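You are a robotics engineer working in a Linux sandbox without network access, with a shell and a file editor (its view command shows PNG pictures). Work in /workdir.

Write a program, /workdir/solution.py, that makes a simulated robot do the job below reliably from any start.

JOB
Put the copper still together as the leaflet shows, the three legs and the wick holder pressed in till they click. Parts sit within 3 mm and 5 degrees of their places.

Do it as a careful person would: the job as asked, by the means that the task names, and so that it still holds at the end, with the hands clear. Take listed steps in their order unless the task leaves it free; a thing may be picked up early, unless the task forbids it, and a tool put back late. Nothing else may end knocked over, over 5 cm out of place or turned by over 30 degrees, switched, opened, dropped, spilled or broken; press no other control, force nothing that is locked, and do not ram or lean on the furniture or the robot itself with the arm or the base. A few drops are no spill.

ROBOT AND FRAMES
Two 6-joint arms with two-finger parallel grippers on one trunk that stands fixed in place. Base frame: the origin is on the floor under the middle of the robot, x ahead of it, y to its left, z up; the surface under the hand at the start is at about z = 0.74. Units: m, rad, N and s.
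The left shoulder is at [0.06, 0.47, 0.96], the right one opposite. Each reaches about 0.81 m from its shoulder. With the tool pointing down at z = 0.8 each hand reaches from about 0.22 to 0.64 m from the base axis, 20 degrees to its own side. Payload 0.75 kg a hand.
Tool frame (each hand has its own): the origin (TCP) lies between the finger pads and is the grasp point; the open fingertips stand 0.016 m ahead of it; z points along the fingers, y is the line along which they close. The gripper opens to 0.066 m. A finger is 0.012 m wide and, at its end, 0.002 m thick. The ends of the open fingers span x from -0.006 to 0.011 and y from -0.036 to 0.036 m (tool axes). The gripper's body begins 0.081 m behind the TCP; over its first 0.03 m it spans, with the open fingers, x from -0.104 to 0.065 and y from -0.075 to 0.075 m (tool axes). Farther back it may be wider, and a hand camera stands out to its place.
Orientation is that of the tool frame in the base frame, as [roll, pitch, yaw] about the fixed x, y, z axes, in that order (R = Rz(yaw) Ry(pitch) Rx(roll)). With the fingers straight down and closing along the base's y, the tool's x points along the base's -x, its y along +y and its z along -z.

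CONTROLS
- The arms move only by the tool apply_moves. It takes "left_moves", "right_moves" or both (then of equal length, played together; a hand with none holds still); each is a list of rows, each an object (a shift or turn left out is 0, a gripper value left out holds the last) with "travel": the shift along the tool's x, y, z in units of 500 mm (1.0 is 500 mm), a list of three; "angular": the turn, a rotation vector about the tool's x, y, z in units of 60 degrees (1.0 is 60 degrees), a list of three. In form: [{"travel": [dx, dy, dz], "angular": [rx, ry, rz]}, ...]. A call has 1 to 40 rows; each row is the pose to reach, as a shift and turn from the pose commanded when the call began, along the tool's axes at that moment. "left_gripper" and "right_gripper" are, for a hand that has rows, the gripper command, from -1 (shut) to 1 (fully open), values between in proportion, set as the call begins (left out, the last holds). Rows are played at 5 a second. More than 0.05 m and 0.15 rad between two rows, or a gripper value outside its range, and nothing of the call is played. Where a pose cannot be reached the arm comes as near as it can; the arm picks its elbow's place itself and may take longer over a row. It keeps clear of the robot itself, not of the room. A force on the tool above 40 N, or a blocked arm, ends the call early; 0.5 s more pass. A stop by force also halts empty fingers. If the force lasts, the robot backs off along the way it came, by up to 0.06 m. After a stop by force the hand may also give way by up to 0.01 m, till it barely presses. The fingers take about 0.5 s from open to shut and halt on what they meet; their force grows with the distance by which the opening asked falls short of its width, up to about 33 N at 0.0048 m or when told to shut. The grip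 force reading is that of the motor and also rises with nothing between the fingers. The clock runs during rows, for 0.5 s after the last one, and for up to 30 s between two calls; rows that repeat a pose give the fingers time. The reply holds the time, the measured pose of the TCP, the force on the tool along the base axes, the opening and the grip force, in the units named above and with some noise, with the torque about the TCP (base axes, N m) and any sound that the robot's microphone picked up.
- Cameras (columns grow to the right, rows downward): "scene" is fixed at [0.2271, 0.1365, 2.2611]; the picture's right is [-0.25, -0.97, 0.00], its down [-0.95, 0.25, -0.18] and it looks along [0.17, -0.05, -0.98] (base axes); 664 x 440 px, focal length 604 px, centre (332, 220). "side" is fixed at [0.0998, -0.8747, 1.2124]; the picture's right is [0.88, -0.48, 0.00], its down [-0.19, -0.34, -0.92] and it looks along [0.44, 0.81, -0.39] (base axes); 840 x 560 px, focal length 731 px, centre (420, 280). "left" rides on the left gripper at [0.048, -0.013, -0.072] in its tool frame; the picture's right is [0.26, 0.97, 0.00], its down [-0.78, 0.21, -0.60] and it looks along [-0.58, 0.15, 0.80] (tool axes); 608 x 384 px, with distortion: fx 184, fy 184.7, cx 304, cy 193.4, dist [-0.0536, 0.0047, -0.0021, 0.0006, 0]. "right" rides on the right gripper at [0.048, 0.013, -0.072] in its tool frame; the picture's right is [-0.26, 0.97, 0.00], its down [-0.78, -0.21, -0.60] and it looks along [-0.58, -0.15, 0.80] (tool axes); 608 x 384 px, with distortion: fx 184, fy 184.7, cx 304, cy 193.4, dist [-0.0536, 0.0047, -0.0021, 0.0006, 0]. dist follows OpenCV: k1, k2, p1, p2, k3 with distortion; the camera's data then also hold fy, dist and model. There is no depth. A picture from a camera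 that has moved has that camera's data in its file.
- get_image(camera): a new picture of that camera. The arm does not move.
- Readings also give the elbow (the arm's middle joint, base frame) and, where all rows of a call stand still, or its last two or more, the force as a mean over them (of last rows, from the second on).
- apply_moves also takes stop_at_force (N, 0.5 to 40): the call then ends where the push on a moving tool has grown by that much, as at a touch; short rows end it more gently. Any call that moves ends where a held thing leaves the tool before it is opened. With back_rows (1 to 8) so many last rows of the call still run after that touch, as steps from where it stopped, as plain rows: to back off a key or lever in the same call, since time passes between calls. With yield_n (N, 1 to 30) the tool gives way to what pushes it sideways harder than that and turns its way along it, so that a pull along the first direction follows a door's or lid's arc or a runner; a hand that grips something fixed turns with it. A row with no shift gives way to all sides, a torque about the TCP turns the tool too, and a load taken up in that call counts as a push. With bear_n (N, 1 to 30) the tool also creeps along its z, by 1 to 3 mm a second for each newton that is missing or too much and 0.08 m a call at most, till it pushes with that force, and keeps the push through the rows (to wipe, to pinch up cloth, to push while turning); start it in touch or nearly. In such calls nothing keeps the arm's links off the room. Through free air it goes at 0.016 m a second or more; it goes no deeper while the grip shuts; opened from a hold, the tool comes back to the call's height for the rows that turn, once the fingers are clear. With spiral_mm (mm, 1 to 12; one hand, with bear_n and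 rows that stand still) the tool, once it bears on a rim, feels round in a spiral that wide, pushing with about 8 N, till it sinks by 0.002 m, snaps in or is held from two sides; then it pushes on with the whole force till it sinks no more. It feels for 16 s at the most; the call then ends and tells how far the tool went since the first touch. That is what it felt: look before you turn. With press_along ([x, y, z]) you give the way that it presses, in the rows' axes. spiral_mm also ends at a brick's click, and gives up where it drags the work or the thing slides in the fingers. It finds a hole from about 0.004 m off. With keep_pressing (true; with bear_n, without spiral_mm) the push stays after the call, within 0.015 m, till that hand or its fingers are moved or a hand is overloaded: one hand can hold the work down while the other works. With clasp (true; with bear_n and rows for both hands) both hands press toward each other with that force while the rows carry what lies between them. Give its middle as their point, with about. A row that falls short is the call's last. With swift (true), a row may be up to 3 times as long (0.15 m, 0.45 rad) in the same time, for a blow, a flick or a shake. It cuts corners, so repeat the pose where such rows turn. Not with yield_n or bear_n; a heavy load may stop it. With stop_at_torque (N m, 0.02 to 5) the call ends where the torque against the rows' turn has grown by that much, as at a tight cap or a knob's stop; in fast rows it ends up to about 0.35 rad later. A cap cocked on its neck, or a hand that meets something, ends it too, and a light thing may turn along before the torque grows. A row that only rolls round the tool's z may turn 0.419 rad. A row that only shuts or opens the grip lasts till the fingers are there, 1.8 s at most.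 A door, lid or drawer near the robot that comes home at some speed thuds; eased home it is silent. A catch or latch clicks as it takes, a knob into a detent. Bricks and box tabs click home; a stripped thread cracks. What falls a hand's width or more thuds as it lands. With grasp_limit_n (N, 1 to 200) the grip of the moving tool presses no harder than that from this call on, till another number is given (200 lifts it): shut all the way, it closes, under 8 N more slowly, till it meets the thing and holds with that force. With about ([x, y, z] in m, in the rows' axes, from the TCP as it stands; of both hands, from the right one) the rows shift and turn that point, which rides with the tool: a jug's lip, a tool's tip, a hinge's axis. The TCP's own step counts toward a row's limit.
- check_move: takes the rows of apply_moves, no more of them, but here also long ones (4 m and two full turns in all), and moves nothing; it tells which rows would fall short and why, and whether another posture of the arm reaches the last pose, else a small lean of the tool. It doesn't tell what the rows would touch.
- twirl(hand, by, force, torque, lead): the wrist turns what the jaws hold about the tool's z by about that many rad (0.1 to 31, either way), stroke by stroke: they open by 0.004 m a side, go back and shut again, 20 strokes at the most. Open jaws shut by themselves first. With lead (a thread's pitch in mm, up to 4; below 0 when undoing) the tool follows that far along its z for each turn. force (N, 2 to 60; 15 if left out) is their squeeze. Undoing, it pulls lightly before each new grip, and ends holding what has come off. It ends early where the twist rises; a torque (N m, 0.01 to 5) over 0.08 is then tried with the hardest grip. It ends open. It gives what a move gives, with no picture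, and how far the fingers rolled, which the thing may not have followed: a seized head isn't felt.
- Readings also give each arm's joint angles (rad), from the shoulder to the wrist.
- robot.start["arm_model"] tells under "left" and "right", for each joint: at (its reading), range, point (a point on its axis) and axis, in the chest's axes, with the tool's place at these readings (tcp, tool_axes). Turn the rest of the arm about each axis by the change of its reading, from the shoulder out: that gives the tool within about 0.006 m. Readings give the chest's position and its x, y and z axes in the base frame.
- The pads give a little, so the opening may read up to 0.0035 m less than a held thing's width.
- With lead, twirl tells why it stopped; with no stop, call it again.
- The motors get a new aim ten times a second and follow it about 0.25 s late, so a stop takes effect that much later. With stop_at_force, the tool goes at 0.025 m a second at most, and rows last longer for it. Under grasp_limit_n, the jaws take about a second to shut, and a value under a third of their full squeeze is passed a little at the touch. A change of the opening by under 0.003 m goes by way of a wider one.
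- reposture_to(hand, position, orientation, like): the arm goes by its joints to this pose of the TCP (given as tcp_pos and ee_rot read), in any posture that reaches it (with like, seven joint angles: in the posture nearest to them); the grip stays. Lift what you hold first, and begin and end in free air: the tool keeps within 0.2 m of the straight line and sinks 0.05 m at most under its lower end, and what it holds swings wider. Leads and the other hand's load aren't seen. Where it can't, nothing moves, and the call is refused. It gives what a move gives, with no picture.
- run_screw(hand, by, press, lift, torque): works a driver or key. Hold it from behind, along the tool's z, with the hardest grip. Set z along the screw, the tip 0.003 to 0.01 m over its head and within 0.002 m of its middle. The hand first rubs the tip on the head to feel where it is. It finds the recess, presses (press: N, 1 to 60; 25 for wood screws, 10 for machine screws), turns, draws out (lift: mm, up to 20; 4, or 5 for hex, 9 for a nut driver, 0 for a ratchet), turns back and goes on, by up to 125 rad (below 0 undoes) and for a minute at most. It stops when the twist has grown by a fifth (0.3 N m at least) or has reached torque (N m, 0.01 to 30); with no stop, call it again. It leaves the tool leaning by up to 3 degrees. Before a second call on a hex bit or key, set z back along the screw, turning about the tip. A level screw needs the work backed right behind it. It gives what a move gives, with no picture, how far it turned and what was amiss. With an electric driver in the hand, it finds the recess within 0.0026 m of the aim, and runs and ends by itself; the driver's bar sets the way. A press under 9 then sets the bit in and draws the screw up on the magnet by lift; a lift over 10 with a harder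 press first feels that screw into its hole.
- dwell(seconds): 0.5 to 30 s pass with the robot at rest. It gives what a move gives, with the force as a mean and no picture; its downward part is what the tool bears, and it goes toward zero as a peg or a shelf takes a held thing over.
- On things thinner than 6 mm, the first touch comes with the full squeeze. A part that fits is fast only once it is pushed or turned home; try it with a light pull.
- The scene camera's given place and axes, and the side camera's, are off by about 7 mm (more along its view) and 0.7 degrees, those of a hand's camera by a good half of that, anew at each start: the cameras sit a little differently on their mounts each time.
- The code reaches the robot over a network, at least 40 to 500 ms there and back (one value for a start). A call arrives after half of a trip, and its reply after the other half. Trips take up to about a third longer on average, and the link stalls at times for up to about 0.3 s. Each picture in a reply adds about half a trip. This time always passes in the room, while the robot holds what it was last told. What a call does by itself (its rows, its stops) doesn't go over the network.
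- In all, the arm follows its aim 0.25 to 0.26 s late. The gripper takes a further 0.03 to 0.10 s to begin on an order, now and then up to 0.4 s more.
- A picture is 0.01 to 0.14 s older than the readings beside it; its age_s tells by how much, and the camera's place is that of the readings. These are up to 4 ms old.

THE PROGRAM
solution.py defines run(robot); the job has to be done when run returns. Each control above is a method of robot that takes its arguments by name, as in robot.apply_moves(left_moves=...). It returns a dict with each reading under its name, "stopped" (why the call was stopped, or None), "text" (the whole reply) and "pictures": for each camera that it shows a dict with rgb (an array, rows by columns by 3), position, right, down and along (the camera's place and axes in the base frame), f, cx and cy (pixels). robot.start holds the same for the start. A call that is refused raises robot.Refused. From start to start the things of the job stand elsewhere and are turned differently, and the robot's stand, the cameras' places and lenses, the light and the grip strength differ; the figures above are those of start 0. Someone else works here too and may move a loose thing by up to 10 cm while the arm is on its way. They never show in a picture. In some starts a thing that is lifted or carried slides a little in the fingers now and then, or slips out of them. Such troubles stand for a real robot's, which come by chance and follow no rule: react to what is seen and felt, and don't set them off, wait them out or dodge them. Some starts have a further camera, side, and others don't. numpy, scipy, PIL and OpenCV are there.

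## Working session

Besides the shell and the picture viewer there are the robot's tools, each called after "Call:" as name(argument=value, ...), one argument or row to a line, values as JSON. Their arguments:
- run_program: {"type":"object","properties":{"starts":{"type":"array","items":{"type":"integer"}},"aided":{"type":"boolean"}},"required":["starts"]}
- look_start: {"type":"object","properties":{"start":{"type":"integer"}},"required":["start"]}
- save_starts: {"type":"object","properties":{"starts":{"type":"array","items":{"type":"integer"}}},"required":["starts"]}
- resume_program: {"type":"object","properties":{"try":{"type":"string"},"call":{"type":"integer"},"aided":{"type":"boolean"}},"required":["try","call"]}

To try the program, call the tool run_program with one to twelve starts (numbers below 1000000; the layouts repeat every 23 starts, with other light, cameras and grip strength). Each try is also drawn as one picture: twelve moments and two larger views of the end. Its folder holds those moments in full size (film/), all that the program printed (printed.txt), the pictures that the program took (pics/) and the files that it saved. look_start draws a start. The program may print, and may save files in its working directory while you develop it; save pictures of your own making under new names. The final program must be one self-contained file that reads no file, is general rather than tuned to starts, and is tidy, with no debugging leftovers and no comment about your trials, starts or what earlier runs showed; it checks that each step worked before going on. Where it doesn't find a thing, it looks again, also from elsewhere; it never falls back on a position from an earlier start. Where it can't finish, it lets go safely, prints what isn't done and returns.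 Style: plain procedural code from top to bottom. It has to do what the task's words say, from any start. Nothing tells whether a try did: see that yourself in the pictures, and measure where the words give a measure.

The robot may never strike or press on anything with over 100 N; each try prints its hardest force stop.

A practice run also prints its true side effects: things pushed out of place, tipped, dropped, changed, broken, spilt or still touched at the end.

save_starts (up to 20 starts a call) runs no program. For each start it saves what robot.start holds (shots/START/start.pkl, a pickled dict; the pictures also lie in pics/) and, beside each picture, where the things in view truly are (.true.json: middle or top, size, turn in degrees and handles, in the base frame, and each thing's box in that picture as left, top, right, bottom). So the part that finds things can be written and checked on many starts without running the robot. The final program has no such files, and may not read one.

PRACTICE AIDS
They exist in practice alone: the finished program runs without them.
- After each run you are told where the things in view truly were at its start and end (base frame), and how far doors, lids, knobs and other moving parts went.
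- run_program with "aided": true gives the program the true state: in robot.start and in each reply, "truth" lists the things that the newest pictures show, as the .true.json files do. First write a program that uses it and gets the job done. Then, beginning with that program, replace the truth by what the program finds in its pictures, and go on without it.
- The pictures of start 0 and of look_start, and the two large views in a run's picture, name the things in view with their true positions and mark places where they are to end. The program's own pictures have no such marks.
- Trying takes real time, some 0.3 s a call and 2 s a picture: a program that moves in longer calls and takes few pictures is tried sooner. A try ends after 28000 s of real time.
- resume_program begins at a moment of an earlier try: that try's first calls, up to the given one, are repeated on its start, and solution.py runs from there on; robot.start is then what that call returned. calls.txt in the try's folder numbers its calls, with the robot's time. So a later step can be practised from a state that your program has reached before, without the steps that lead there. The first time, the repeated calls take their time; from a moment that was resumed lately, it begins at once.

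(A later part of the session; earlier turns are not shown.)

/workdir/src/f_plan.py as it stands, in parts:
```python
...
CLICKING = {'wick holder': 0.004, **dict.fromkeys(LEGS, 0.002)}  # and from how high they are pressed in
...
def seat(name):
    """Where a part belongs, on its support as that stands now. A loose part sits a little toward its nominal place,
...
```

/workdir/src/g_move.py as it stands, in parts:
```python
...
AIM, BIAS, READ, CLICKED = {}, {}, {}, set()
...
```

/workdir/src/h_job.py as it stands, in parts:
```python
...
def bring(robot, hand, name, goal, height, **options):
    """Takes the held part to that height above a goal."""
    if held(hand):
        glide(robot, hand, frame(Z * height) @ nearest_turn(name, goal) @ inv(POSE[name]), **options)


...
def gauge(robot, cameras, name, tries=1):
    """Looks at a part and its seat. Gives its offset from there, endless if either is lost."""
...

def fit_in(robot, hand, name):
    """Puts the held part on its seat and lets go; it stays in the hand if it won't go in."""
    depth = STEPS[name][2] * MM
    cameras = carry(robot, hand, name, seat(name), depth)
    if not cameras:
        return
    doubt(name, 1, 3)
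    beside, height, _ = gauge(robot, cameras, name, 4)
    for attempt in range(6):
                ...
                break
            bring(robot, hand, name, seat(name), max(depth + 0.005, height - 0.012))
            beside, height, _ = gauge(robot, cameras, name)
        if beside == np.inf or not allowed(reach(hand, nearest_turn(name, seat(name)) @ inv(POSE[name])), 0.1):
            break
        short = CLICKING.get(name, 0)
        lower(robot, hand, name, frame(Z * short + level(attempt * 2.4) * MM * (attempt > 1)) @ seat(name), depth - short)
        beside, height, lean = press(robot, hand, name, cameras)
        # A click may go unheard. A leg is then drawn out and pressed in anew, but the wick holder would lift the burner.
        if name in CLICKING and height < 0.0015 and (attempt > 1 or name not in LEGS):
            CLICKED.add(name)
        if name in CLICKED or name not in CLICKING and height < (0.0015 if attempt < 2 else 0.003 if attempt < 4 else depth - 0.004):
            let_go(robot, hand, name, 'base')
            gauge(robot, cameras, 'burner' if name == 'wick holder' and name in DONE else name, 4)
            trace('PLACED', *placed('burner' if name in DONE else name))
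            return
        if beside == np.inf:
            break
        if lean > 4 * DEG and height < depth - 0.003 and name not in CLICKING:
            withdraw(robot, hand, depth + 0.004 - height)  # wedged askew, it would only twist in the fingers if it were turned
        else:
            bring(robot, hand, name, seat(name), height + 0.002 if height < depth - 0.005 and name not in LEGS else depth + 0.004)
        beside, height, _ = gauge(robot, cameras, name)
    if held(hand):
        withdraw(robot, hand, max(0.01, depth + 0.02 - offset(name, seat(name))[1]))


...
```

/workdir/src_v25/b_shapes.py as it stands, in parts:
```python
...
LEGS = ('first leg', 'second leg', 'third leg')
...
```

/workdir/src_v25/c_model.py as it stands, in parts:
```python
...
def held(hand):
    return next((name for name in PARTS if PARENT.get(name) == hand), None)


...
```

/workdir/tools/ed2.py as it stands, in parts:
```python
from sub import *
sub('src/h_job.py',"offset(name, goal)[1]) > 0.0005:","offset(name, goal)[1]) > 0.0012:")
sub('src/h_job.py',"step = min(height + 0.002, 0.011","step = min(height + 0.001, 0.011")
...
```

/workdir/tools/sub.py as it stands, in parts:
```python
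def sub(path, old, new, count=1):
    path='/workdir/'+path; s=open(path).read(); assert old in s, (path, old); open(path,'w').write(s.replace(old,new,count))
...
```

```bash
cd /workdir/tools; export OPENBLAS_NUM_THREADS=1; cat > e2.py <<'EOF'
from sub import *
sub('src/h_job.py','''def fit_in(robot, hand, name):''','''def holds_fast(robot, hand, name, cameras):
    """Whether a part that is down stays so under a light pull."""
    bring(robot, hand, name, seat(name), 0.008, touching=True)
    return gauge(robot, cameras, name)[1] < 0.0015


def fit_in(robot, hand, name):''')
sub('src/h_job.py','''        # A click may go unheard. A leg is then drawn out and pressed in anew, but the wick holder would lift the burner.
        if name in CLICKING and height < 0.0015 and (attempt > 1 or name not in LEGS):
            CLICKED.add(name)
''','''        # A click may go unheard. A leg is then tried by pulling, but the wick holder would lift the burner.
        if name in CLICKING.keys() - CLICKED and height < 0.0015 and (name not in LEGS or holds_fast(robot, hand, name, cameras)):
            CLICKED.add(name)
''')
sub('src/h_job.py','''        if beside == np.inf:
            break
        if lean''','''        if beside == np.inf or not held(hand):
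            break
        if lean''')
EOF
python3 e2.py; cd ..; cat src/a_geom.py src/c_model.py
```

```text
"""Puts the copper still together in the leaflet's order.

The kit is modelled as simple solids. One Kalman filter holds the poses of all things, arms and cameras, and is
corrected by laying the model's edges on those in the pictures. Each part is pinched, carried over its seat and
lowered while the free hand's camera watches from the side. It counts as done once it is seen to sit there and,
for the legs and the wick holder, has clicked. A part that has slipped or has been moved is looked for again.
"""
import cv2
import numpy as np
from scipy.linalg import block_diag
from scipy.ndimage import gaussian_filter
from scipy.sparse import csr_matrix
from scipy.sparse.csgraph import dijkstra
from scipy.spatial import ConvexHull, KDTree

MM, DEG = 0.001, np.pi / 180
TABLE = 0.74
EYE = np.eye(4)
X, Y, Z = np.eye(3)


# ---------------------------------------------------------------- poses

def unit(v):
    return v / (np.linalg.norm(v, axis=-1, keepdims=True) + 1e-12)


def cross(a, b):
    return np.stack([a[..., 1] * b[..., 2] - a[..., 2] * b[..., 1], a[..., 2] * b[..., 0] - a[..., 0] * b[..., 2],
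                     a[..., 0] * b[..., 1] - a[..., 1] * b[..., 0]], -1)


def rot(w):
    return cv2.Rodrigues(np.asarray(w, float))[0]


def rotvec(R):
    w = np.array([R[2, 1] - R[1, 2], R[0, 2] - R[2, 0], R[1, 0] - R[0, 1]]) / 2
    return w if R.trace() > 2.9999 else cv2.Rodrigues(np.ascontiguousarray(R))[0][:, 0]


def frame(p=(0, 0, 0), R=None):
    T = np.eye(4)
    T[:3, 3] = p
    if R is not None:
        T[:3, :3] = R
    return T


def inv(T):
    return frame(-T[:3, :3].T @ T[:3, 3], T[:3, :3].T)


def apply(T, P):
    if T.ndim == 2 or np.ndim(P) == 1:
        return np.asarray(P) @ T[..., :3, :3].swapaxes(-1, -2) + T[..., :3, 3]
    return P @ T[..., :3, :3].swapaxes(-1, -2) + T[..., None, :3, 3]


def turn_about(point, w):
    R = rot(w)
    return frame(point - R @ point, R)


def screw(twist):
    """The rigid motion of a twist (shift of the origin, turn)."""
    v, w = twist[:3], twist[3:]
    a = max(np.linalg.norm(w), 1e-4)
    wv = cross(w, v)
    return frame(v + (1 - np.cos(a)) / a ** 2 * wv + (a - np.sin(a)) / a ** 3 * cross(w, wv), rot(w))


def twist_of(T):
    return np.r_[T[:3, 3], rotvec(T[:3, :3])]


def adjoint(T):
    """Takes twists from a frame's own axes and origin to those of its parent."""
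    A = np.zeros((6, 6))
    A[:3, :3] = A[3:, 3:] = T[:3, :3]
    A[:3, 3:] = cross(T[:3, 3], T[:3, :3].T).T
    return A


def about(axis, a):
    """Frames turned by the angles a about the x, y or z axis (0, 1 or 2)."""
    T = np.zeros(np.shape(a) + (4, 4)) + EYE
    i, j = (axis + 1) % 3, (axis + 2) % 3
    T[..., i, i] = T[..., j, j] = np.cos(a)
    T[..., j, i], T[..., i, j] = np.sin(a), -np.sin(a)
    return T


def blend(A, B, u):
    """The pose a fraction u of the straight way from A to B."""
    return frame(A[:3, 3] + u * (B - A)[:3, 3], rot(u * rotvec(B[:3, :3] @ A[:3, :3].T)) @ A[:3, :3])


def angle(a, b):
    return np.arctan2(np.linalg.norm(cross(a, b), axis=-1), np.sum(a * b, axis=-1))


def swing(a, b):
    """The shortest turn that takes direction a to direction b."""
    axis = cross(a, b)
    if np.linalg.norm(axis) < 1e-9:
        axis = cross(a, X if abs(a[0]) < 0.9 else Y)
    return rot(unit(axis) * angle(a, b))


def heading(v):
    return np.arctan2(v[..., 1], v[..., 0])


def level(a):
    return np.stack([np.cos(a), np.sin(a), np.zeros_like(a, float)], -1)


def at(x=0.0, y=0.0, z=0.0, yaw=0.0):
    """A frame from millimetres and degrees."""
    return frame(np.array([x, y, z]) * MM, rot(Z * np.radians(yaw)))


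# ---------------------------------------------------------------- solids

COPPER, BRASS, GREEN, STEEL, WHITE, BROWN, WALNUT, PINE, PAPER, DARK, NOTHING = range(11)


def lathe(rows, place=EYE, plain=0):
    """A turned solid. Rows are (radius, height[, material from this crease on]) in mm, anticlockwise round its section.
    Within the radius plain, its creases and rims don't show."""
    P = np.array([row[:2] for row in rows], float) * MM
    stuff = []
    for row in rows:
        stuff.append(row[2] if len(row) > 2 else stuff[-1])
    stuff = np.array(stuff)
    step = np.roll(P, -1, 0) - P
    normal = unit(np.c_[step[:, 1], -step[:, 0]])
    crease = (np.sum(normal * np.roll(normal, 1, 0), 1) < 0.8) | np.array([len(row) > 2 for row in rows])
    middle = np.array([0, 0, (P[:, 1].min() + P[:, 1].max()) / 2])
    return dict(kind='lathe', P=P, step=step, normal=normal, stuff=stuff, place=place, drawn=True, hides=True,
                rim=P[:, 0] > plain * MM, crease=crease & (P[:, 0] > plain * MM), face=np.flatnonzero(2 * P[:, 0] + step[:, 0] > 0),
                middle=apply(place, middle), radius=np.hypot(P[:, 0], P[:, 1] - middle[2]).max())


def tube(a, b, radius, stuff):
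    a, b = np.array(a, float), np.array(b, float)
    length = np.linalg.norm(b - a)
    return lathe([(0, 0, stuff), (radius, 0), (radius, length), (0, length)], frame(a * MM, swing(Z, unit(b - a))), np.inf)


def hull(points, stuff, drawn=True, hides=True):
    """A convex solid from its corners in mm."""
    P = np.array(points, float) * MM
    H = ConvexHull(P)
    lines = []
    for i, corners in enumerate(H.simplices):
        for k, j in enumerate(H.neighbors[i]):
            if j > i and H.equations[i, :3] @ H.equations[j, :3] < 0.99999:
                lines.append([*P[np.delete(corners, k)], H.equations[i, :3], H.equations[j, :3]])
    middle = (P.min(0) + P.max(0)) / 2
    return dict(kind='hull', P=P, planes=np.unique(H.equations.round(7), axis=0), lines=np.array(lines), stuff=stuff,
                corners=P[H.simplices], place=EYE, drawn=drawn, hides=hides, middle=middle, radius=np.linalg.norm(P - middle, axis=1).max())


def block(xs, ys, zs, stuff, **more):
    return hull([(x, y, z) for x in xs for y in ys for z in zs], stuff, **more)


def mark(points, normal=Z):
    """A line drawn on a flat face, such as the mouth of a hole."""
    P = np.array(points, float) * MM
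    lines = np.array([[a, b, normal, normal] for a, b in zip(P, P[1:])])
    return dict(kind='mark', P=P, lines=lines, place=EYE, drawn=True, hides=False, middle=P.mean(0),
                radius=np.linalg.norm(P - P.mean(0), axis=1).max())


def mouth(x, y, z, radius):
    solid = lathe([(radius, z, DARK), (radius + 0.01, z), (radius, z + 0.01)], at(x, y), np.inf)
    solid.update(hides=False, crease=np.array([True, False, False]), face=np.array([], int))
    return solid


def pierce(solid, origin, rays):
    """Distance along each ray to the solid, and the material there (solid's own frame)."""
    if solid['kind'] == 'hull':
        planes = solid['planes']
        rate = rays @ planes[:, :3].T + 1e-12
        t = -(planes[:, :3] @ origin + planes[:, 3]) / rate
        near = np.where(rate < 0, t, -np.inf).max(1)
        far = np.where(rate > 0, t, np.inf).min(1)
        return np.where((near < far) & (near > 0), near, np.inf), np.full(len(rays), solid['stuff'])
    k = solid['face']
    P, step, (nr, nz) = solid['P'][k], solid['step'][k], solid['normal'][k].T
    c = nr * P[:, 0] + nz * (P[:, 1] - origin[2])
    flat, dot, dz = rays[:, :1] ** 2 + rays[:, 1:2] ** 2, rays[:, :2] @ origin[:2, None], rays[:, 2:]
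    home = origin[:2] @ origin[:2]
    A = nr ** 2 * flat - (nz * dz) ** 2 + 1e-14
    B = nr ** 2 * dot + nz * c * dz
    root = B ** 2 - A * (nr ** 2 * home - c ** 2)
    t = (-B - np.sign(nr) * np.sqrt(np.maximum(root, 0))) / A
    r = np.sqrt(np.maximum(home + t * (2 * dot + t * flat), 0)) - P[:, 0]
    z = origin[2] + t * dz - P[:, 1]
    along = (r * step[:, 0] + z * step[:, 1]) / np.sum(step ** 2, 1)
    t = np.where((root > -1e-12) & (t > 0) & (np.abs(along - 0.5) <= 0.5) & (np.abs(r * nr + z * nz) < 1e-5), t, np.inf)
    return t.min(1), solid['stuff'][k][t.argmin(1)]


def distance(solid, P):
    """How far points lie outside a solid (solid's own frame); below zero inside it."""
    if solid['kind'] == 'hull':
        return np.max(P @ solid['planes'][:, :3].T + solid['planes'][:, 3], 1)
    k = solid['face']
    off = np.c_[np.hypot(P[:, 0], P[:, 1]), P[:, 2]][:, None] - solid['P'][k]
    step = solid['step'][k]
    along = np.clip(np.sum(off * step, 2) / np.sum(step ** 2, 1), 0, 1)
    gap = np.sqrt(np.min(np.sum((off - along[..., None] * step) ** 2, 2), 1))
    u = off[..., 1] / (step[:, 1] + 1e-12)
    within = np.sum((u >= 0) & (u < 1) & (off[..., 0] < u * step[:, 0]), 1) % 2 == 1
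    return np.where(within, -gap, gap)


def skin(solids, spacing):
    """Points spread over the surface of some solids."""
    points = []
    for solid in solids:
        if solid['kind'] == 'hull':
            points.append(solid['P'])
            for a, b, c in solid['corners']:
                u = np.linspace(0, 1, 2 + int(max(np.linalg.norm(b - a), np.linalg.norm(c - a)) / spacing))[:, None]
                v = np.linspace(0, 1, 2 + int(np.linalg.norm(c - b) / spacing))[:, None, None]
                points.append((a + u * (b - a + v * (c - b))).reshape(-1, 3))
        elif solid['hides']:
            k, u = spread(np.round(np.linalg.norm(solid['step'], axis=1) / spacing).astype(int))
            rings = np.vstack([solid['P'], solid['P'][k] + u[:, None] * solid['step'][k]])
            k, u = spread(np.ceil(2 * np.pi * rings[:, 0] / spacing + 0.1).astype(int))
            points.append(apply(solid['place'], level(2 * np.pi * u) * rings[k, :1] + Z * rings[k, 1:]))
    points = np.vstack(points)
    return points[np.unique(np.round(points / spacing * 1.1) @ [1, 1e3, 1e6], return_index=True)[1]]


def cast(bodies, origin, rays):
    """For each ray: distance, material and index of the first body that it meets. A body is (solids, pose)."""
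    depth, stuff, which = np.full(len(rays), np.inf), np.full(len(rays), NOTHING), np.full(len(rays), -1)
    for i, (solids, T) in enumerate(bodies):
        o, d = (origin - T[:3, 3]) @ T[:3, :3], rays @ T[:3, :3]
        for solid in solids:
            if not solid['hides']:
                continue
            to = solid['middle'] - o
            gap = to @ to - solid['radius'] ** 2
            near = np.flatnonzero(d @ to > np.sqrt(gap)) if gap > 0 else np.arange(len(d))
            if len(near):
                S = solid['place']
                t, s = pierce(solid, (o - S[:3, 3]) @ S[:3, :3], d[near] @ S[:3, :3])
                first = t < depth[near]
                depth[near[first]], stuff[near[first]], which[near[first]] = t[first], s[first], i
    return depth, stuff, which


def spread(counts):
    """For runs of the given lengths: the run of each sample and its fraction along that run."""
    run = np.repeat(np.arange(len(counts)), counts)
    return run, (np.arange(len(run)) - (np.cumsum(counts) - counts)[run] + 0.5) / counts[run]


def outline(solid, eye, spacing):
    """Points on the creases and outlines that face an eye (solid's own frame), and their tangents."""
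    if solid['kind'] != 'lathe':
        a, b, n1, n2 = solid['lines'].transpose(1, 0, 2)
        f1, f2 = np.sum(n1 * (eye - a), 1) > 0, np.sum(n2 * (eye - a), 1) > 0
        sharp = (np.sum(n1 * n2, 1) < 0.8) | (solid['kind'] == 'mark')
        keep = (f1 != f2) | (f1 & sharp)
        a, b = a[keep], b[keep]
        run, u = spread(np.round(np.linalg.norm(b - a, axis=1) / spacing).astype(int))
        return a[run] + u[:, None] * (b - a)[run], unit(b - a)[run]
    P, step, (nr, nz) = solid['P'], solid['step'], solid['normal'].T
    out, toward = np.hypot(eye[0], eye[1]) + 1e-9, heading(eye)
    lean = nz * (eye[2] - P[:, 1]) - nr * P[:, 0]
    k, u = spread(np.where(P[:, 0] > 0, np.maximum(8, np.round(2 * np.pi * P[:, 0] / spacing)), 0).astype(int))
    phi = 2 * np.pi * u
    f1, f2 = (nr[j] * out * np.cos(phi) + lean[j] > 0 for j in (k, k - 1))
    convex = (np.roll(nr, 1) * nz - np.roll(nz, 1) * nr)[k] > 0
    rim = (f1 != f2) & convex & solid['rim'][k]
    keep = rim | (solid['crease'][k] & ((f1 & f2) | (len(solid['face']) == 0)))
    k, phi = k[keep], phi[keep] + toward
    c, s = np.cos(phi), np.sin(phi)
    points, tangents = [np.c_[P[k, 0] * c, P[k, 0] * s, P[k, 1]]], [np.c_[-s, c, 0 * c]]
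    sides = np.array([j for j in solid['face'] if nr[j] > 0.05 and abs(lean[j]) < nr[j] * out], int)
    j, u = spread(np.round(np.linalg.norm(step[sides], axis=1) / spacing + 0.1).astype(int))
    j = sides[j]
    for sign in (1, -1):
        phi = toward + sign * np.arccos(-lean[j] / (nr[j] * out))
        c, s, (r, z) = np.cos(phi), np.sin(phi), (P[j] + u[:, None] * step[j]).T
        points.append(np.c_[r * c, r * s, z])
        tangents.append(unit(np.c_[step[j, 0] * c, step[j, 0] * s, step[j, 1]]))
    return np.vstack(points), np.vstack(tangents)


# ---------------------------------------------------------------- the arm's geometry

HANDS = ('left', 'right')
SHOULDER = {'left': frame((0.06, 0.47, 0.96)), 'right': frame((0.06, -0.47, 0.96))}
UPPER_ARM, FOREARM, WRIST_TO_TCP = np.array([0.0595, 0, 0.3]), 0.3, 0.1998
LOWEST, HIGHEST = np.array([-2.9, -1.6, 0.42, -2.9, 0.13, -2.9]), np.array([2.9, 1.205, 2.9, 2.9, 2.12, 2.9])


def links(q):
    """Frames of the upper arm, forearm and tool, seen from the shoulder."""
    upper = about(2, q[..., 0]) @ about(1, q[..., 1])
    fore = upper @ frame(UPPER_ARM) @ about(1, q[..., 2])
    wrist = fore @ frame(Z * FOREARM) @ about(2, q[..., 3]) @ about(1, q[..., 4]) @ about(2, q[..., 5])
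    return upper, fore, wrist @ frame(Z * WRIST_TO_TCP)


def joints_for(T):
    """Joint angles for tool poses seen from the shoulder, elbow up; not a number where out of reach."""
    wrist = T[..., :3, 3] - WRIST_TO_TCP * T[..., :3, 2]
    out, up, upper = np.hypot(wrist[..., 0], wrist[..., 1]), wrist[..., 2], np.linalg.norm(UPPER_ARM)
    crook = np.arctan2(UPPER_ARM[0], UPPER_ARM[2])
    cosine = (out ** 2 + up ** 2 - upper ** 2 - FOREARM ** 2) / (2 * upper * FOREARM)
    bend = np.arccos(np.where(np.abs(cosine) < 1, cosine, np.nan))
    lift = np.arctan2(out, up) - np.arctan2(FOREARM * np.sin(bend), upper + FOREARM * np.cos(bend))
    M = about(1, -lift - bend) @ about(2, -heading(wrist)) @ T
    return np.stack([heading(wrist), lift - crook, bend + crook, np.arctan2(M[..., 1, 2], M[..., 0, 2]),
                     np.arccos(np.clip(M[..., 2, 2], -1, 1)), np.arctan2(M[..., 2, 1], -M[..., 2, 0])], -1)


def joint_twists(q):
    """The twist that each joint gives the tool, as columns, in the shoulder's frame."""
    upper, fore, tool = links(q)
    wrist = apply(fore, Z * FOREARM)
    axes = np.array([Z, upper[:3, 1], upper[:3, 1], fore[:3, 2], (fore @ about(2, q[3]))[:3, 1], tool[:3, 2]])
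    return np.c_[cross(np.array([0 * Z, 0 * Z, fore[:3, 3], wrist, wrist, wrist]), axes), axes].T


# ---------------------------------------------------------------- what is believed
# Every thing, camera and arm has a pose in its parent's frame and six entries in one shared covariance.
# An arm is a chain: root, joints (with their offsets), flange, and the hand itself, whose pose is a passing error.

POSE, PARENT, SLOT = {}, {}, {}
COV = np.zeros((6 * 38, 6 * 38))
JOINTS, OPENING = {}, {}


def enter(name, T, shifts, turns, parent=None):
    """Takes a thing into the model afresh, this uncertain (mm, degrees) along and about its own axes."""
    k = SLOT.setdefault(name, slice(6 * len(SLOT), 6 * len(SLOT) + 6))
    POSE[name], PARENT[name] = T, parent
    COV[k, :] = COV[:, k] = 0
    doubt(name, shifts, turns)


def doubt(name, shifts, turns, pivot=None):
    """Makes a pose less certain, along and about the axes of some pivot in its frame or else of its middle."""
    spreads = adjoint(frame(MIDDLE.get(name, 0)) if pivot is None else pivot) * np.r_[np.ones(3) * shifts * MM, np.ones(3) * turns * DEG]
    spreads[5] *= name not in ROUND
    COV[SLOT[name], SLOT[name]] += spreads @ spreads.T


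def forget(name):
    POSE.pop(name, None)
    PARENT.pop(name, None)


def loosen(hand, way):
    """A hand's passing error fades, and a new one comes, as its joints go that far (rad)."""
    keep, k = np.exp(-way / 0.5), SLOT[hand]
    POSE[hand] = screw(keep * twist_of(POSE[hand]))
    COV[k, :] *= keep
    COV[:, k] *= keep
    doubt(hand, 0.4 * np.sqrt(1.02 - keep ** 2), 0.09 * np.sqrt(1.05 - keep ** 2))


def world(name, joints=None):
    if name is None:
        return EYE
    T = POSE[name]
    if T.ndim == 1:
        T = links((joints or JOINTS)[name.split()[0]] + T)[2]
    return world(PARENT[name], joints) @ T


def centre(name):
    return apply(world(name), MIDDLE[name])


def basis(name, joints=None):
    """How the errors of the model move a thing: a twist in the world for each of them."""
    if name is None:
        return np.zeros((6, len(COV)))
    B = basis(PARENT[name], joints)
    if POSE[name].ndim == 1:
        B[:, SLOT[name]] = adjoint(world(PARENT[name])) @ joint_twists((joints or JOINTS)[name.split()[0]] + POSE[name])
    else:
        B[:, SLOT[name]] = adjoint(world(name, joints))
    return B


def correct(x):
    for name, T in POSE.items():
        POSE[name] = T + x[SLOT[name]] if T.ndim == 1 else T @ screw(x[SLOT[name]])


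def hand_over(name, parent):
    """Lets a thing ride with another parent from now on."""
    T, F = world(name), np.eye(len(COV))
    F[SLOT[name]] = adjoint(inv(T)) @ (basis(name) - basis(parent))
    COV[:] = F @ COV @ F.T
    POSE[name], PARENT[name] = inv(world(parent)) @ T, parent


def rides_with(name, parent):
    return name is not None and (name == parent or rides_with(PARENT[name], parent))


def held(hand):
    return next((name for name in PARTS if PARENT.get(name) == hand), None)


def tool_at(hand, q):
    return POSE[hand + ' root'] @ links(q + POSE[hand + ' joints'])[2] @ POSE[hand + ' flange'] @ POSE[hand]


def reach(hand, T):
    """The joint readings that truly put the tool at these poses."""
    return joints_for(inv(POSE[hand + ' root']) @ T @ inv(POSE[hand + ' flange'] @ POSE[hand])) - POSE[hand + ' joints']


def allowed(q, beyond=0.0):
    """Whether postures keep within the joints' ranges, or that little beyond, with the wrist ahead of the shoulder."""
    ahead = UPPER_ARM[0] * np.cos(q[..., 1]) + UPPER_ARM[2] * np.sin(q[..., 1]) + FOREARM * np.sin(q[..., 1] + q[..., 2])
    return np.all((q > LOWEST - beyond) & (q < HIGHEST + beyond), -1) & (ahead > 0.07)


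def other(hand):
    return HANDS[hand == 'left']


def things():
    return [name for name in POSE if name in SOLIDS]


def arm_bodies(hand, joints, opening):
    tool, (upper, fore, _) = world(hand, joints), POSE[hand + ' root'] @ np.array(links(joints[hand]))
    return {hand + ' finger': (FINGERS[1], tool @ frame(Y * opening / 2)), hand + ' thumb': (FINGERS[-1], tool @ frame(-Y * opening / 2)),
            hand + ' gripper': (GRIPPER, tool), hand + ' forearm': (LIMB, fore),
            hand + ' upper arm': (LIMB, upper @ frame(R=swing(Z, unit(UPPER_ARM))))}


def scenery(view):
    """All known bodies as they stood when a picture was taken."""
    bodies = {name: (SOLIDS[name], world(name, view['joints'])) for name in things()}
    for hand in HANDS:
        bodies.update(arm_bodies(hand, view['joints'], view['opening'][hand]))
    return bodies
```

```bash
cd /workdir; cat src/d_fit.py; sed -n 1,124p src/e_find.py
```

```text
# ---------------------------------------------------------------- pictures

def camera_pose(picture):
    u, _, vt = np.linalg.svd(np.array([picture['right'], picture['down'], picture['along']], float).T)
    return frame(picture['position'], u @ vt)


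def colour_bins(rgb):
    """The cell of each colour in a grid of two hues and brightness."""
    r, g, b = np.moveaxis(np.log(np.float32(rgb) + 12), -1, 0)
    cells = np.arcsinh(2.4 * (r - g)) / 0.12 + 8.5, np.arcsinh(2.1 * (g - b)) / 0.15 + 5.5, g / 0.3 - 7.8
    return np.ravel_multi_index([c.astype(np.int16) for c in cells], COLOUR_GRID, mode='clip').astype(np.int16)


def colour_shares(bins, blur, weights=None):
    counts = np.bincount(bins.ravel(), weights, np.prod(COLOUR_GRID)).reshape(COLOUR_GRID)
    return gaussian_filter(counts / (counts.sum() + 1e-9), blur).ravel()


COLOUR_GRID, FAINT = (28, 22, 12), 20
SHADES = np.array([colour_shares(colour_bins([list(bytes.fromhex(c)) for c in SWATCHES[stuff].split()]), 1) for stuff in SWATCHES])


def make_view(camera, picture):
    return dict(eye=camera + ' eye', joints=dict(JOINTS), opening=dict(OPENING), rgb=np.asarray(picture['rgb'], np.uint8),
                f=np.array([picture['f'], picture.get('fy', picture['f'])]), c=np.array([picture['cx'], picture['cy']]) - 0.5,
                dist=np.array(picture.get('dist', np.zeros(5)), float), size=np.array(np.shape(picture['rgb'])[1::-1]))


def posed(view):
    """The view with its tones, and its camera where the model now has it."""
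    if 'tones' not in view:
        mix = np.array([[1 / 3, 1 / 3, 1 / 3], [1.3, -1.3, 0], [0, 0.8, -0.8]])
        view['tones'] = cv2.GaussianBlur(cv2.transform(view['rgb'].astype(np.float32), mix), (0, 0), 0.6)
    return dict(view, T=world(view['eye'], view['joints']))


def project(view, P):
    P = apply(inv(view['T']), P)
    depth = np.maximum(P[..., 2], 1e-3)
    x, y = P[..., 0] / depth, P[..., 1] / depth
    k1, k2, p1, p2, k3 = view['dist']
    r = np.minimum(x * x + y * y, 9)
    grow = 1 + r * (k1 + r * (k2 + r * k3))
    return np.stack([x * grow + 2 * p1 * x * y + p2 * (r + 2 * x * x),
                     y * grow + p1 * (r + 2 * y * y) + 2 * p2 * x * y], -1) * view['f'] + view['c']


def inside(view, uv, margin=3):
    return np.all((uv > margin) & (uv < view['size'] - 1 - margin), axis=-1)


def sample(image, uv):
    uv, how = uv.astype(np.float32), cv2.INTER_LINEAR if image.ndim == 3 else cv2.INTER_NEAREST
    return cv2.remap(image, uv[..., 0], uv[..., 1], how, borderMode=cv2.BORDER_REPLICATE)


def edges_of(body, eye, spacing):
    """A body's creases and outlines as seen from an eye: points, and the way across the edge at each."""
    solids, T = body
    points, tangents = [np.zeros((0, 3))], [np.zeros((0, 3))]
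    for solid in solids:
        if solid['drawn']:
            S = T @ solid['place']
            p, t = outline(solid, apply(inv(S), eye), spacing * max(np.linalg.norm(apply(T, solid['middle']) - eye), 0.06))
            points.append(apply(S, p))
            tangents.append(t @ S[:3, :3].T)
    P = np.vstack(points)
    side = cross(unit(P - eye), np.vstack(tangents))
    keep = np.linalg.norm(side, axis=1) > 0.25
    return P[keep], unit(side[keep])


def unhidden(bodies, eye, P, side, owner, pixel):
    """Which edge points an eye really sees, with pixels that wide (rad)."""
    ray, far = unit(P - eye), np.linalg.norm(P - eye, axis=1)
    rays = unit(np.vstack([ray - 0.8 * pixel * side, ray + 0.8 * pixel * side]))
    depth, _, which = (a.reshape(2, -1) for a in cast(bodies, eye, rays))
    slack = 0.3 * MM + far * pixel
    return (depth.max(0) > far - slack) & np.any(which == owner, 0) & ~np.any((which != owner) & (depth < far - 3 * slack), 0)


def edges_in(view, bodies, names, spacing):
    """The edges of the named bodies that a view should show: points, pixels, normals in the picture and owners."""
    eye, pixel, order = view['T'][:3, 3], 1 / view['f'][0], list(bodies)
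    found = [edges_of(bodies[name], eye, spacing * pixel) for name in names]
    owner = np.repeat([order.index(name) for name in names], [len(P) for P, _ in found])
    P, side = (np.vstack(a) for a in zip(*found))
    uv = project(view, P)
    keep = np.flatnonzero(inside(view, uv) & (unit(P - eye) @ view['T'][:3, 2] > 0.3))
    keep = keep[unhidden(bodies.values(), eye, P[keep], side[keep], owner[keep], pixel)]
    P, uv = P[keep], uv[keep]
    along = unit(project(view, P + 1e-4 * cross(side[keep], unit(P - eye))) - uv)
    return P, uv, along[:, ::-1] * [-1, 1], np.array(order)[owner[keep]]


def edge_peaks(view, uv, normal, width):
    """Across each edge sample, the places and strengths of the picture's edges."""
    step = 0.5 if width < 7 else 1.0
    offsets = np.arange(-width - 2 * step, width + 2.1 * step, step)
    normal = normal[:, None]
    line = uv[:, None] + offsets[:, None] * normal
    before, on, after = (sample(view['tones'], line + k * normal[..., ::-1] * [-1, 1]) for k in (-1.2, 0, 1.2))
    mean = (before + on + after) / 3
    across = np.sum((mean[:, 2:] - mean[:, :-2]) ** 2, -1) / (2 * step) ** 2
    skew = np.sum((after - before)[:, 1:-1] ** 2, -1) / 2.4 ** 2
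    g = np.sqrt(across)
    a, b, c = g[:, :-2], g[:, 1:-1], g[:, 2:]
    strength = np.where((b > a) & (b >= c), (across / (across + 6 * skew + FAINT))[:, 1:-1], 0)
    place = offsets[2:-2] + step * np.clip((c - a) / (2 * (2 * b - a - c) + 1e-6), -0.5, 0.5)
    best = np.argsort(-strength, 1)[:, :5]
    return np.take_along_axis(place, best, 1), np.take_along_axis(strength, best, 1)


def in_sight(view, bodies, name):
    """Whether a body may be in a view, and large enough there to be of use."""
    if name not in SOLIDS:
        return view['eye'].split()[0] == name.split()[0]
    to = apply(bodies[name][1], MIDDLE[name]) - view['T'][:3, 3]
    far = np.linalg.norm(to)
    half = np.arctan(np.linalg.norm(view['size'] / view['f']) / 2) + 0.1
    return SIZE[name] / far * view['f'][0] > 5 and angle(to, view['T'][:3, 2]) < half + np.arcsin(min(1, SIZE[name] / far))


def fit(views, names, widths=(6, 3), x=None):
    """Finds the errors of the model that lay the named bodies' edges on the edges in the pictures. Changes nothing."""
    x = np.zeros(len(COV)) if x is None else x
    kept, result = dict(POSE), dict(x=0 * x, score=-np.inf, count={}, match={}, pairs=[])
    for width in widths:
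        correct(x)
        pairs, rows, twists, peaks = [], [], [], []
        for view in map(posed, views):
            bodies = scenery(view)
            seen = [name for name in names if in_sight(view, bodies, name)]
            if not seen:
                continue
            P, uv, normal, owner = edges_in(view, bodies, seen, 2.5 if width < 7 else 4)
            if len(P) == 0:
                continue
            slope = np.stack([np.sum((project(view, P + 1e-5 * e) - uv) * normal, 1) for e in np.eye(3)], 1) * 1e5
            place, strength = edge_peaks(view, uv, normal, width)
            eye = basis(view['eye'], view['joints'])
            for name in np.unique(owner):
                k = owner == name
                pairs.append((str(name), view['eye'], int(k.sum())))
                rows.append(np.c_[slope[k], cross(P[k], slope[k])])
                twists.append(basis(name if name in SOLIDS else name.split()[0], view['joints']) - eye)
                peaks.append((place[k], strength[k]))
        POSE.update(kept)
        if not pairs:
            return result
        counts = np.array([count for _, _, count in pairs])
        first, pair = np.cumsum(counts) - counts, np.repeat(np.arange(len(pairs)), counts)
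        G, B = np.vstack(rows), np.vstack(twists)
        place, strength = (np.vstack(a) for a in zip(*peaks))
        S, before = B @ COV @ B.T, B @ x
        place = place + np.sum(G * before.reshape(-1, 6)[pair], 1)[:, None]
        # Neighbouring samples err together, so each body counts as only so many of them.
        worth = (1 / (4 + counts / 30))[pair]
        y = before
        for sigma in np.geomspace(width / 2.2, max(0.55, width / 6), 8):
            like = strength * np.exp(-0.5 * ((place - np.sum(G * y.reshape(-1, 6)[pair], 1)[:, None]) / sigma) ** 2)
            share = like / (like.sum(1, keepdims=True) + 0.15) * (worth / sigma ** 2)[:, None]
            H = block_diag(*np.add.reduceat(G[:, :, None] * (G * share.sum(1)[:, None])[:, None], first))
            g = np.add.reduceat(G * np.sum(share * place, 1)[:, None], first).ravel()
            pull = np.linalg.solve(np.eye(len(S)) + H @ S, g)
            y = y + 1.3 * (S @ pull - y)
        x = COV @ B.T @ pull
    hit = np.max(strength * np.exp(-0.5 * ((place - np.sum(G * (S @ pull).reshape(-1, 6)[pair], 1)[:, None]) / 0.8) ** 2), 1)
    owner = np.array([name for name, _, _ in pairs])[pair]
    return dict(x=x, B=B, S=S, H=H, g=g, pairs=pairs, hits=np.add.reduceat(hit, first) / counts,
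                count={str(name): int(np.sum(owner == name)) for name in np.unique(owner)},
                match={str(name): float(hit[owner == name].mean()) for name in np.unique(owner)},
                score=float(np.sum(worth * np.log((hit + 0.15) / 0.35)) - pull @ S @ pull / 2))


def fittest(results):
    return max(results, key=lambda result: result['score'])


def error(name, shift=(0, 0, 0), turn=(0, 0, 0)):
    """Errors of the model that only shift and turn one thing, along and about its own axes."""
    x = np.zeros(len(COV))
    x[SLOT[name]] = *shift, *turn
    return x


def best_fit(views, names, tries, widths):
    """The best of several fits, begun at errors drawn from the model's own uncertainty."""
    values, vectors = np.linalg.eigh(COV)
    draws = np.random.default_rng(0).normal(size=(tries, len(COV))) * np.sqrt(np.maximum(values, 0)) @ vectors.T
    draws[0] = 0
    return fittest(fit(views, names, widths, x) for x in draws)


def accept(result):
    """Takes a fit into the model, leaving out the bodies whose edges were not found."""
    if result['pairs']:
        use = np.repeat([hit > 0.25 and count > 7 for hit, (_, _, count) in zip(result['hits'], result['pairs'])], 6)
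        H, gain = result['H'] * use, COV @ result['B'].T
        solve = np.linalg.inv(np.eye(len(H)) + H @ result['S'])
        correct(gain @ solve @ (result['g'] * use))
        COV[:] -= gain @ solve @ H @ gain.T
        COV[:] = (COV + COV.T) / 2
    return result


# ---------------------------------------------------------------- searching pictures for a thing
# A picture is unrolled round the plumb line through its camera. A thing then looks the same all along a row,
# so one template for each row and attitude scores every place on the table.

BENCH = np.stack(np.meshgrid(np.arange(0.22, 0.86, 0.0035), np.arange(-0.68, 0.68, 0.0035)), -1).reshape(-1, 2)
DIRECTIONS, EDGE_POINTS, COLOUR_POINTS = 8, 48, 16
TEMPLATES = {}


def tinted(view):
    """Like posed, and with how each colour speaks for each material rather than for the bench."""
    shown = posed(view)
    if 'bins' not in view:
        bins, eye = colour_bins(cv2.GaussianBlur(view['rgb'], (0, 0), 0.6)), shown['T'][:3, 3]
        P = np.insert(BENCH[::13], 2, TABLE, 1)
        uv, rays = project(shown, P), unit(P - eye)
        ahead = rays @ shown['T'][:3, 2]
        free = np.isinf(cast([body for name, body in scenery(view).items() if name not in SOLIDS or name == 'leaflet'], eye, rays)[0])
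        area = (free & inside(shown, uv) & (ahead > 0.35)) * np.abs(rays[:, 2] / np.maximum(ahead, 0.35)) ** 3
        odds = np.zeros((NOTHING + 1, SHADES.shape[1]), np.float32)
        odds[:len(SHADES)] = np.clip(np.log((SHADES + 3e-5) / (colour_shares(sample(bins, uv[None]), 0.8, area) + 1e-4)) / 3, -0.7, 1)
        # Print is told by its many dark marks, so each colour has a second cell for where the picture is that busy.
        light = np.log(view['tones'][..., 0] + 12)
        busy = cv2.blur(np.float32(cv2.morphologyEx(light, cv2.MORPH_BLACKHAT, np.ones((7, 7))) > 0.15), (17, 17)) > 0.12
        view['bins'], view['odds'] = bins + np.int16(busy * odds.shape[1]), np.tile(odds, 2)
        view['odds'][PAPER] = np.r_[odds[PAPER] / 2 - 0.7, odds[PAPER] / 2 + 0.7]
    return posed(view)


def unroll(view):
    """A view's evidence for edges of each direction and for each material, by angle from the plumb line and bearing.
    Arms, leaflet and known parts are left out."""
    view = tinted(view)
    eye, step = view['T'][:3, 3], 1 / view['f'][0]
    widest = min(1.2, np.arctan((np.linalg.norm(BENCH - eye[:2], axis=1).max() + 0.1) / (eye[2] - TABLE)))
    rows, columns = 4 * int(widest / step / 4), 4 * int(np.pi / 2 * 0.75 * np.sin(widest) / step)
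    down, bearing = np.arange(-2, rows + 4, 4)[:, None, None] * step, np.arange(-2.5, columns + 4, 4) * 2 * np.pi / columns
    rays = np.sin(down) * level(bearing) - np.cos(down) * Z
    bodies = [body for name, body in scenery(view).items() if name not in FLOORS]
    hidden = np.isfinite(cast(bodies, eye, rays.reshape(-1, 3))[0]).reshape(rays.shape[:2]) | (rays @ view['T'][:3, 2] < 0.35)
    grid = cv2.resize(np.dstack([project(view, eye + rays), hidden]).astype(np.float32), None, fx=4, fy=4)[4:-4, 4:-4]
    shown = inside(view, grid[..., :2]) & (grid[..., 2] == 0)
    tones = sample(view['tones'], grid)
    a = cv2.Sobel(tones, -1, 0, 1, scale=1 / 8)
    b = cv2.Sobel(tones, -1, 1, 0) * np.float32(step * columns / 16 / np.pi / np.sin((np.arange(rows) + 0.5) * step))[:, None, None]
    aa, ab, bb = (np.einsum('ijk,ijk->ij', u, v) for u, v in ((a, a), (a, b), (b, b)))
    edges = []
    for turn in np.arange(DIRECTIONS) * np.pi / DIRECTIONS:
        c, s = np.float32([np.cos(turn), np.sin(turn)])
        across = c * c * aa + 2 * c * s * ab + s * s * bb
        edges.append(cv2.dilate(across / (across + 6 * (aa + bb - across) + 25), np.ones((3, 3))))
    clutter = 0.3 + 0.6 * cv2.blur(sum(edges) / DIRECTIONS, (15, 15))
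    bins, maps = sample(view['bins'], grid), np.zeros((2, DIRECTIONS + NOTHING + 1, rows + 1, columns), np.int8)
    for k in range(DIRECTIONS + len(SHADES)):
        layer = 60 * (np.log((edges[k] + 0.12) / clutter) if k < DIRECTIONS else view['odds'][k - DIRECTIONS][bins]) * shown
        maps[0, k, :-1], maps[1, k, :-1] = np.tile(layer[:, ::2], 2), np.tile(layer[:, 1::2], 2)
    return dict(eye=eye, step=step, columns=columns, shown=shown, maps=np.lib.stride_tricks.sliding_window_view(maps, columns // 2, 3))


def lying(name, yaw, tilt, spin=0.0):
    """A thing's pose with its middle at the origin: spun about its own axis, tilted, and turned about the upright."""
    return about(2, yaw) @ about(0, tilt) @ about(2, spin) @ frame(-MIDDLE[name])


def template(name, yaw, tilt, spin, down, far):
    """Edge points and coloured points about a thing's middle, as seen from that angle off the plumb line along +x."""
    key = (name, *np.round([yaw, tilt, spin, down, far], 2))
    if key not in TEMPLATES:
        body = SOLIDS[name], lying(name, yaw, tilt, spin)
        eye = far * (np.cos(down) * Z - np.sin(down) * X)
        P, side = edges_of(body, eye, SIZE[name] / 14 / far)
        keep = np.flatnonzero(unhidden([body], eye, P, side, 0, 1.2 * MM / far))
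        length = len(keep) * SIZE[name] / 14
        keep = keep[np.linspace(0, len(keep) - 1, EDGE_POINTS).astype(int)]
        k = np.arange(120) + 0.5
        spots = SIZE[name] * np.sqrt(k / 120)[:, None] * level(k * 2.4) @ swing(Z, unit(eye)).T
        depth, stuff, _ = cast([body], eye, unit(spots - eye))
        hit = np.flatnonzero(np.isfinite(depth))
        hit = hit[np.linspace(0, 0.9 * (len(hit) - 1), COLOUR_POINTS).astype(int)]
        TEMPLATES[key] = np.vstack([P[keep], eye + unit(spots - eye)[hit] * depth[hit, None]]), side[keep], stuff[hit], length
    return TEMPLATES[key]


def add_scores(scores, name, sheet, tilt, spin, places):
    """Adds one view's evidence for a thing with its middle at each place, for each of its turns about the upright."""
    step, columns, turns, to = sheet['step'], sheet['columns'], len(scores), places - sheet['eye']
    row = np.round(np.arctan2(np.hypot(to[:, 0], to[:, 1]), -to[:, 2]) / (2 * step)).astype(int)
    column = np.round(heading(to) / (4 * np.pi) * columns).astype(int) % (columns // 2)
    last = len(sheet['shown'])
    seen = np.flatnonzero((2 * row < last) & sheet['shown'][np.minimum(2 * row, last - 1), 2 * column])
    if len(seen) == 0:
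        return
    rows, index = np.unique(row[seen], return_inverse=True)
    down = rows * 2 * step
    far = -np.mean(to[seen, 2]) / np.cos(down)
    sights, sight = np.unique(np.c_[np.round(down / 0.17) * 0.17, 2 ** np.round(np.log2(far))], axis=0, return_inverse=True)
    middles = (far[:, None] * (np.sin(down)[:, None] * X - np.cos(down)[:, None] * Z))[:, None]
    ahead = np.round(heading(to[seen]) / (2 * np.pi) * turns).astype(int)
    for turn in range(turns):
        yaw = 2 * np.pi * turn / turns
        near = round(yaw / np.pi * 6) * np.pi / 6
        P, side, stuff, length = (np.array(a)[sight] for a in zip(*[template(name, near, tilt, spin, *s) for s in sights]))
        R = rot(Z * (yaw - near))
        P, side = unit(P @ R.T + middles), side @ R.T
        round_way = level(heading(P[:, :EDGE_POINTS]) + np.pi / 2)
        across = np.arctan2(np.sum(side * round_way, 2), np.sum(side * cross(P[:, :EDGE_POINTS], round_way), 2))
        layer = np.c_[np.round(across / np.pi * DIRECTIONS).astype(int) % DIRECTIONS, DIRECTIONS + stuff]
        shift = np.round(heading(P) / (2 * np.pi) * columns).astype(int) % columns
        found = sheet['maps'][shift % 2, layer, np.minimum(np.arccos(-P[..., 2]) / step, last).astype(int), shift // 2]
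        total = found[:, :EDGE_POINTS].sum(1, np.int16) + found[:, EDGE_POINTS:].sum(1, np.int16) * (EDGE_POINTS // COLOUR_POINTS)
        count = length / far / step / 2.5
        scores[(turn + ahead) % turns, seen] += total[index, column[seen]] * (count / (4 + count / 30) / 60 / EDGE_POINTS)[index]


def ground(xy):
    """The height of the table, or of the tray or base that lies there."""
    height = np.full(np.shape(xy)[:-1], TABLE)
    for name in FLOORS:
        if name in POSE:
            corner, T = SOLIDS[name][0]['P'].max(0), world(name)
            height[np.all(np.abs((xy - T[:2, 3]) @ T[:2, :2]) < corner[:2], -1)] = TABLE + corner[2]
    return height
```

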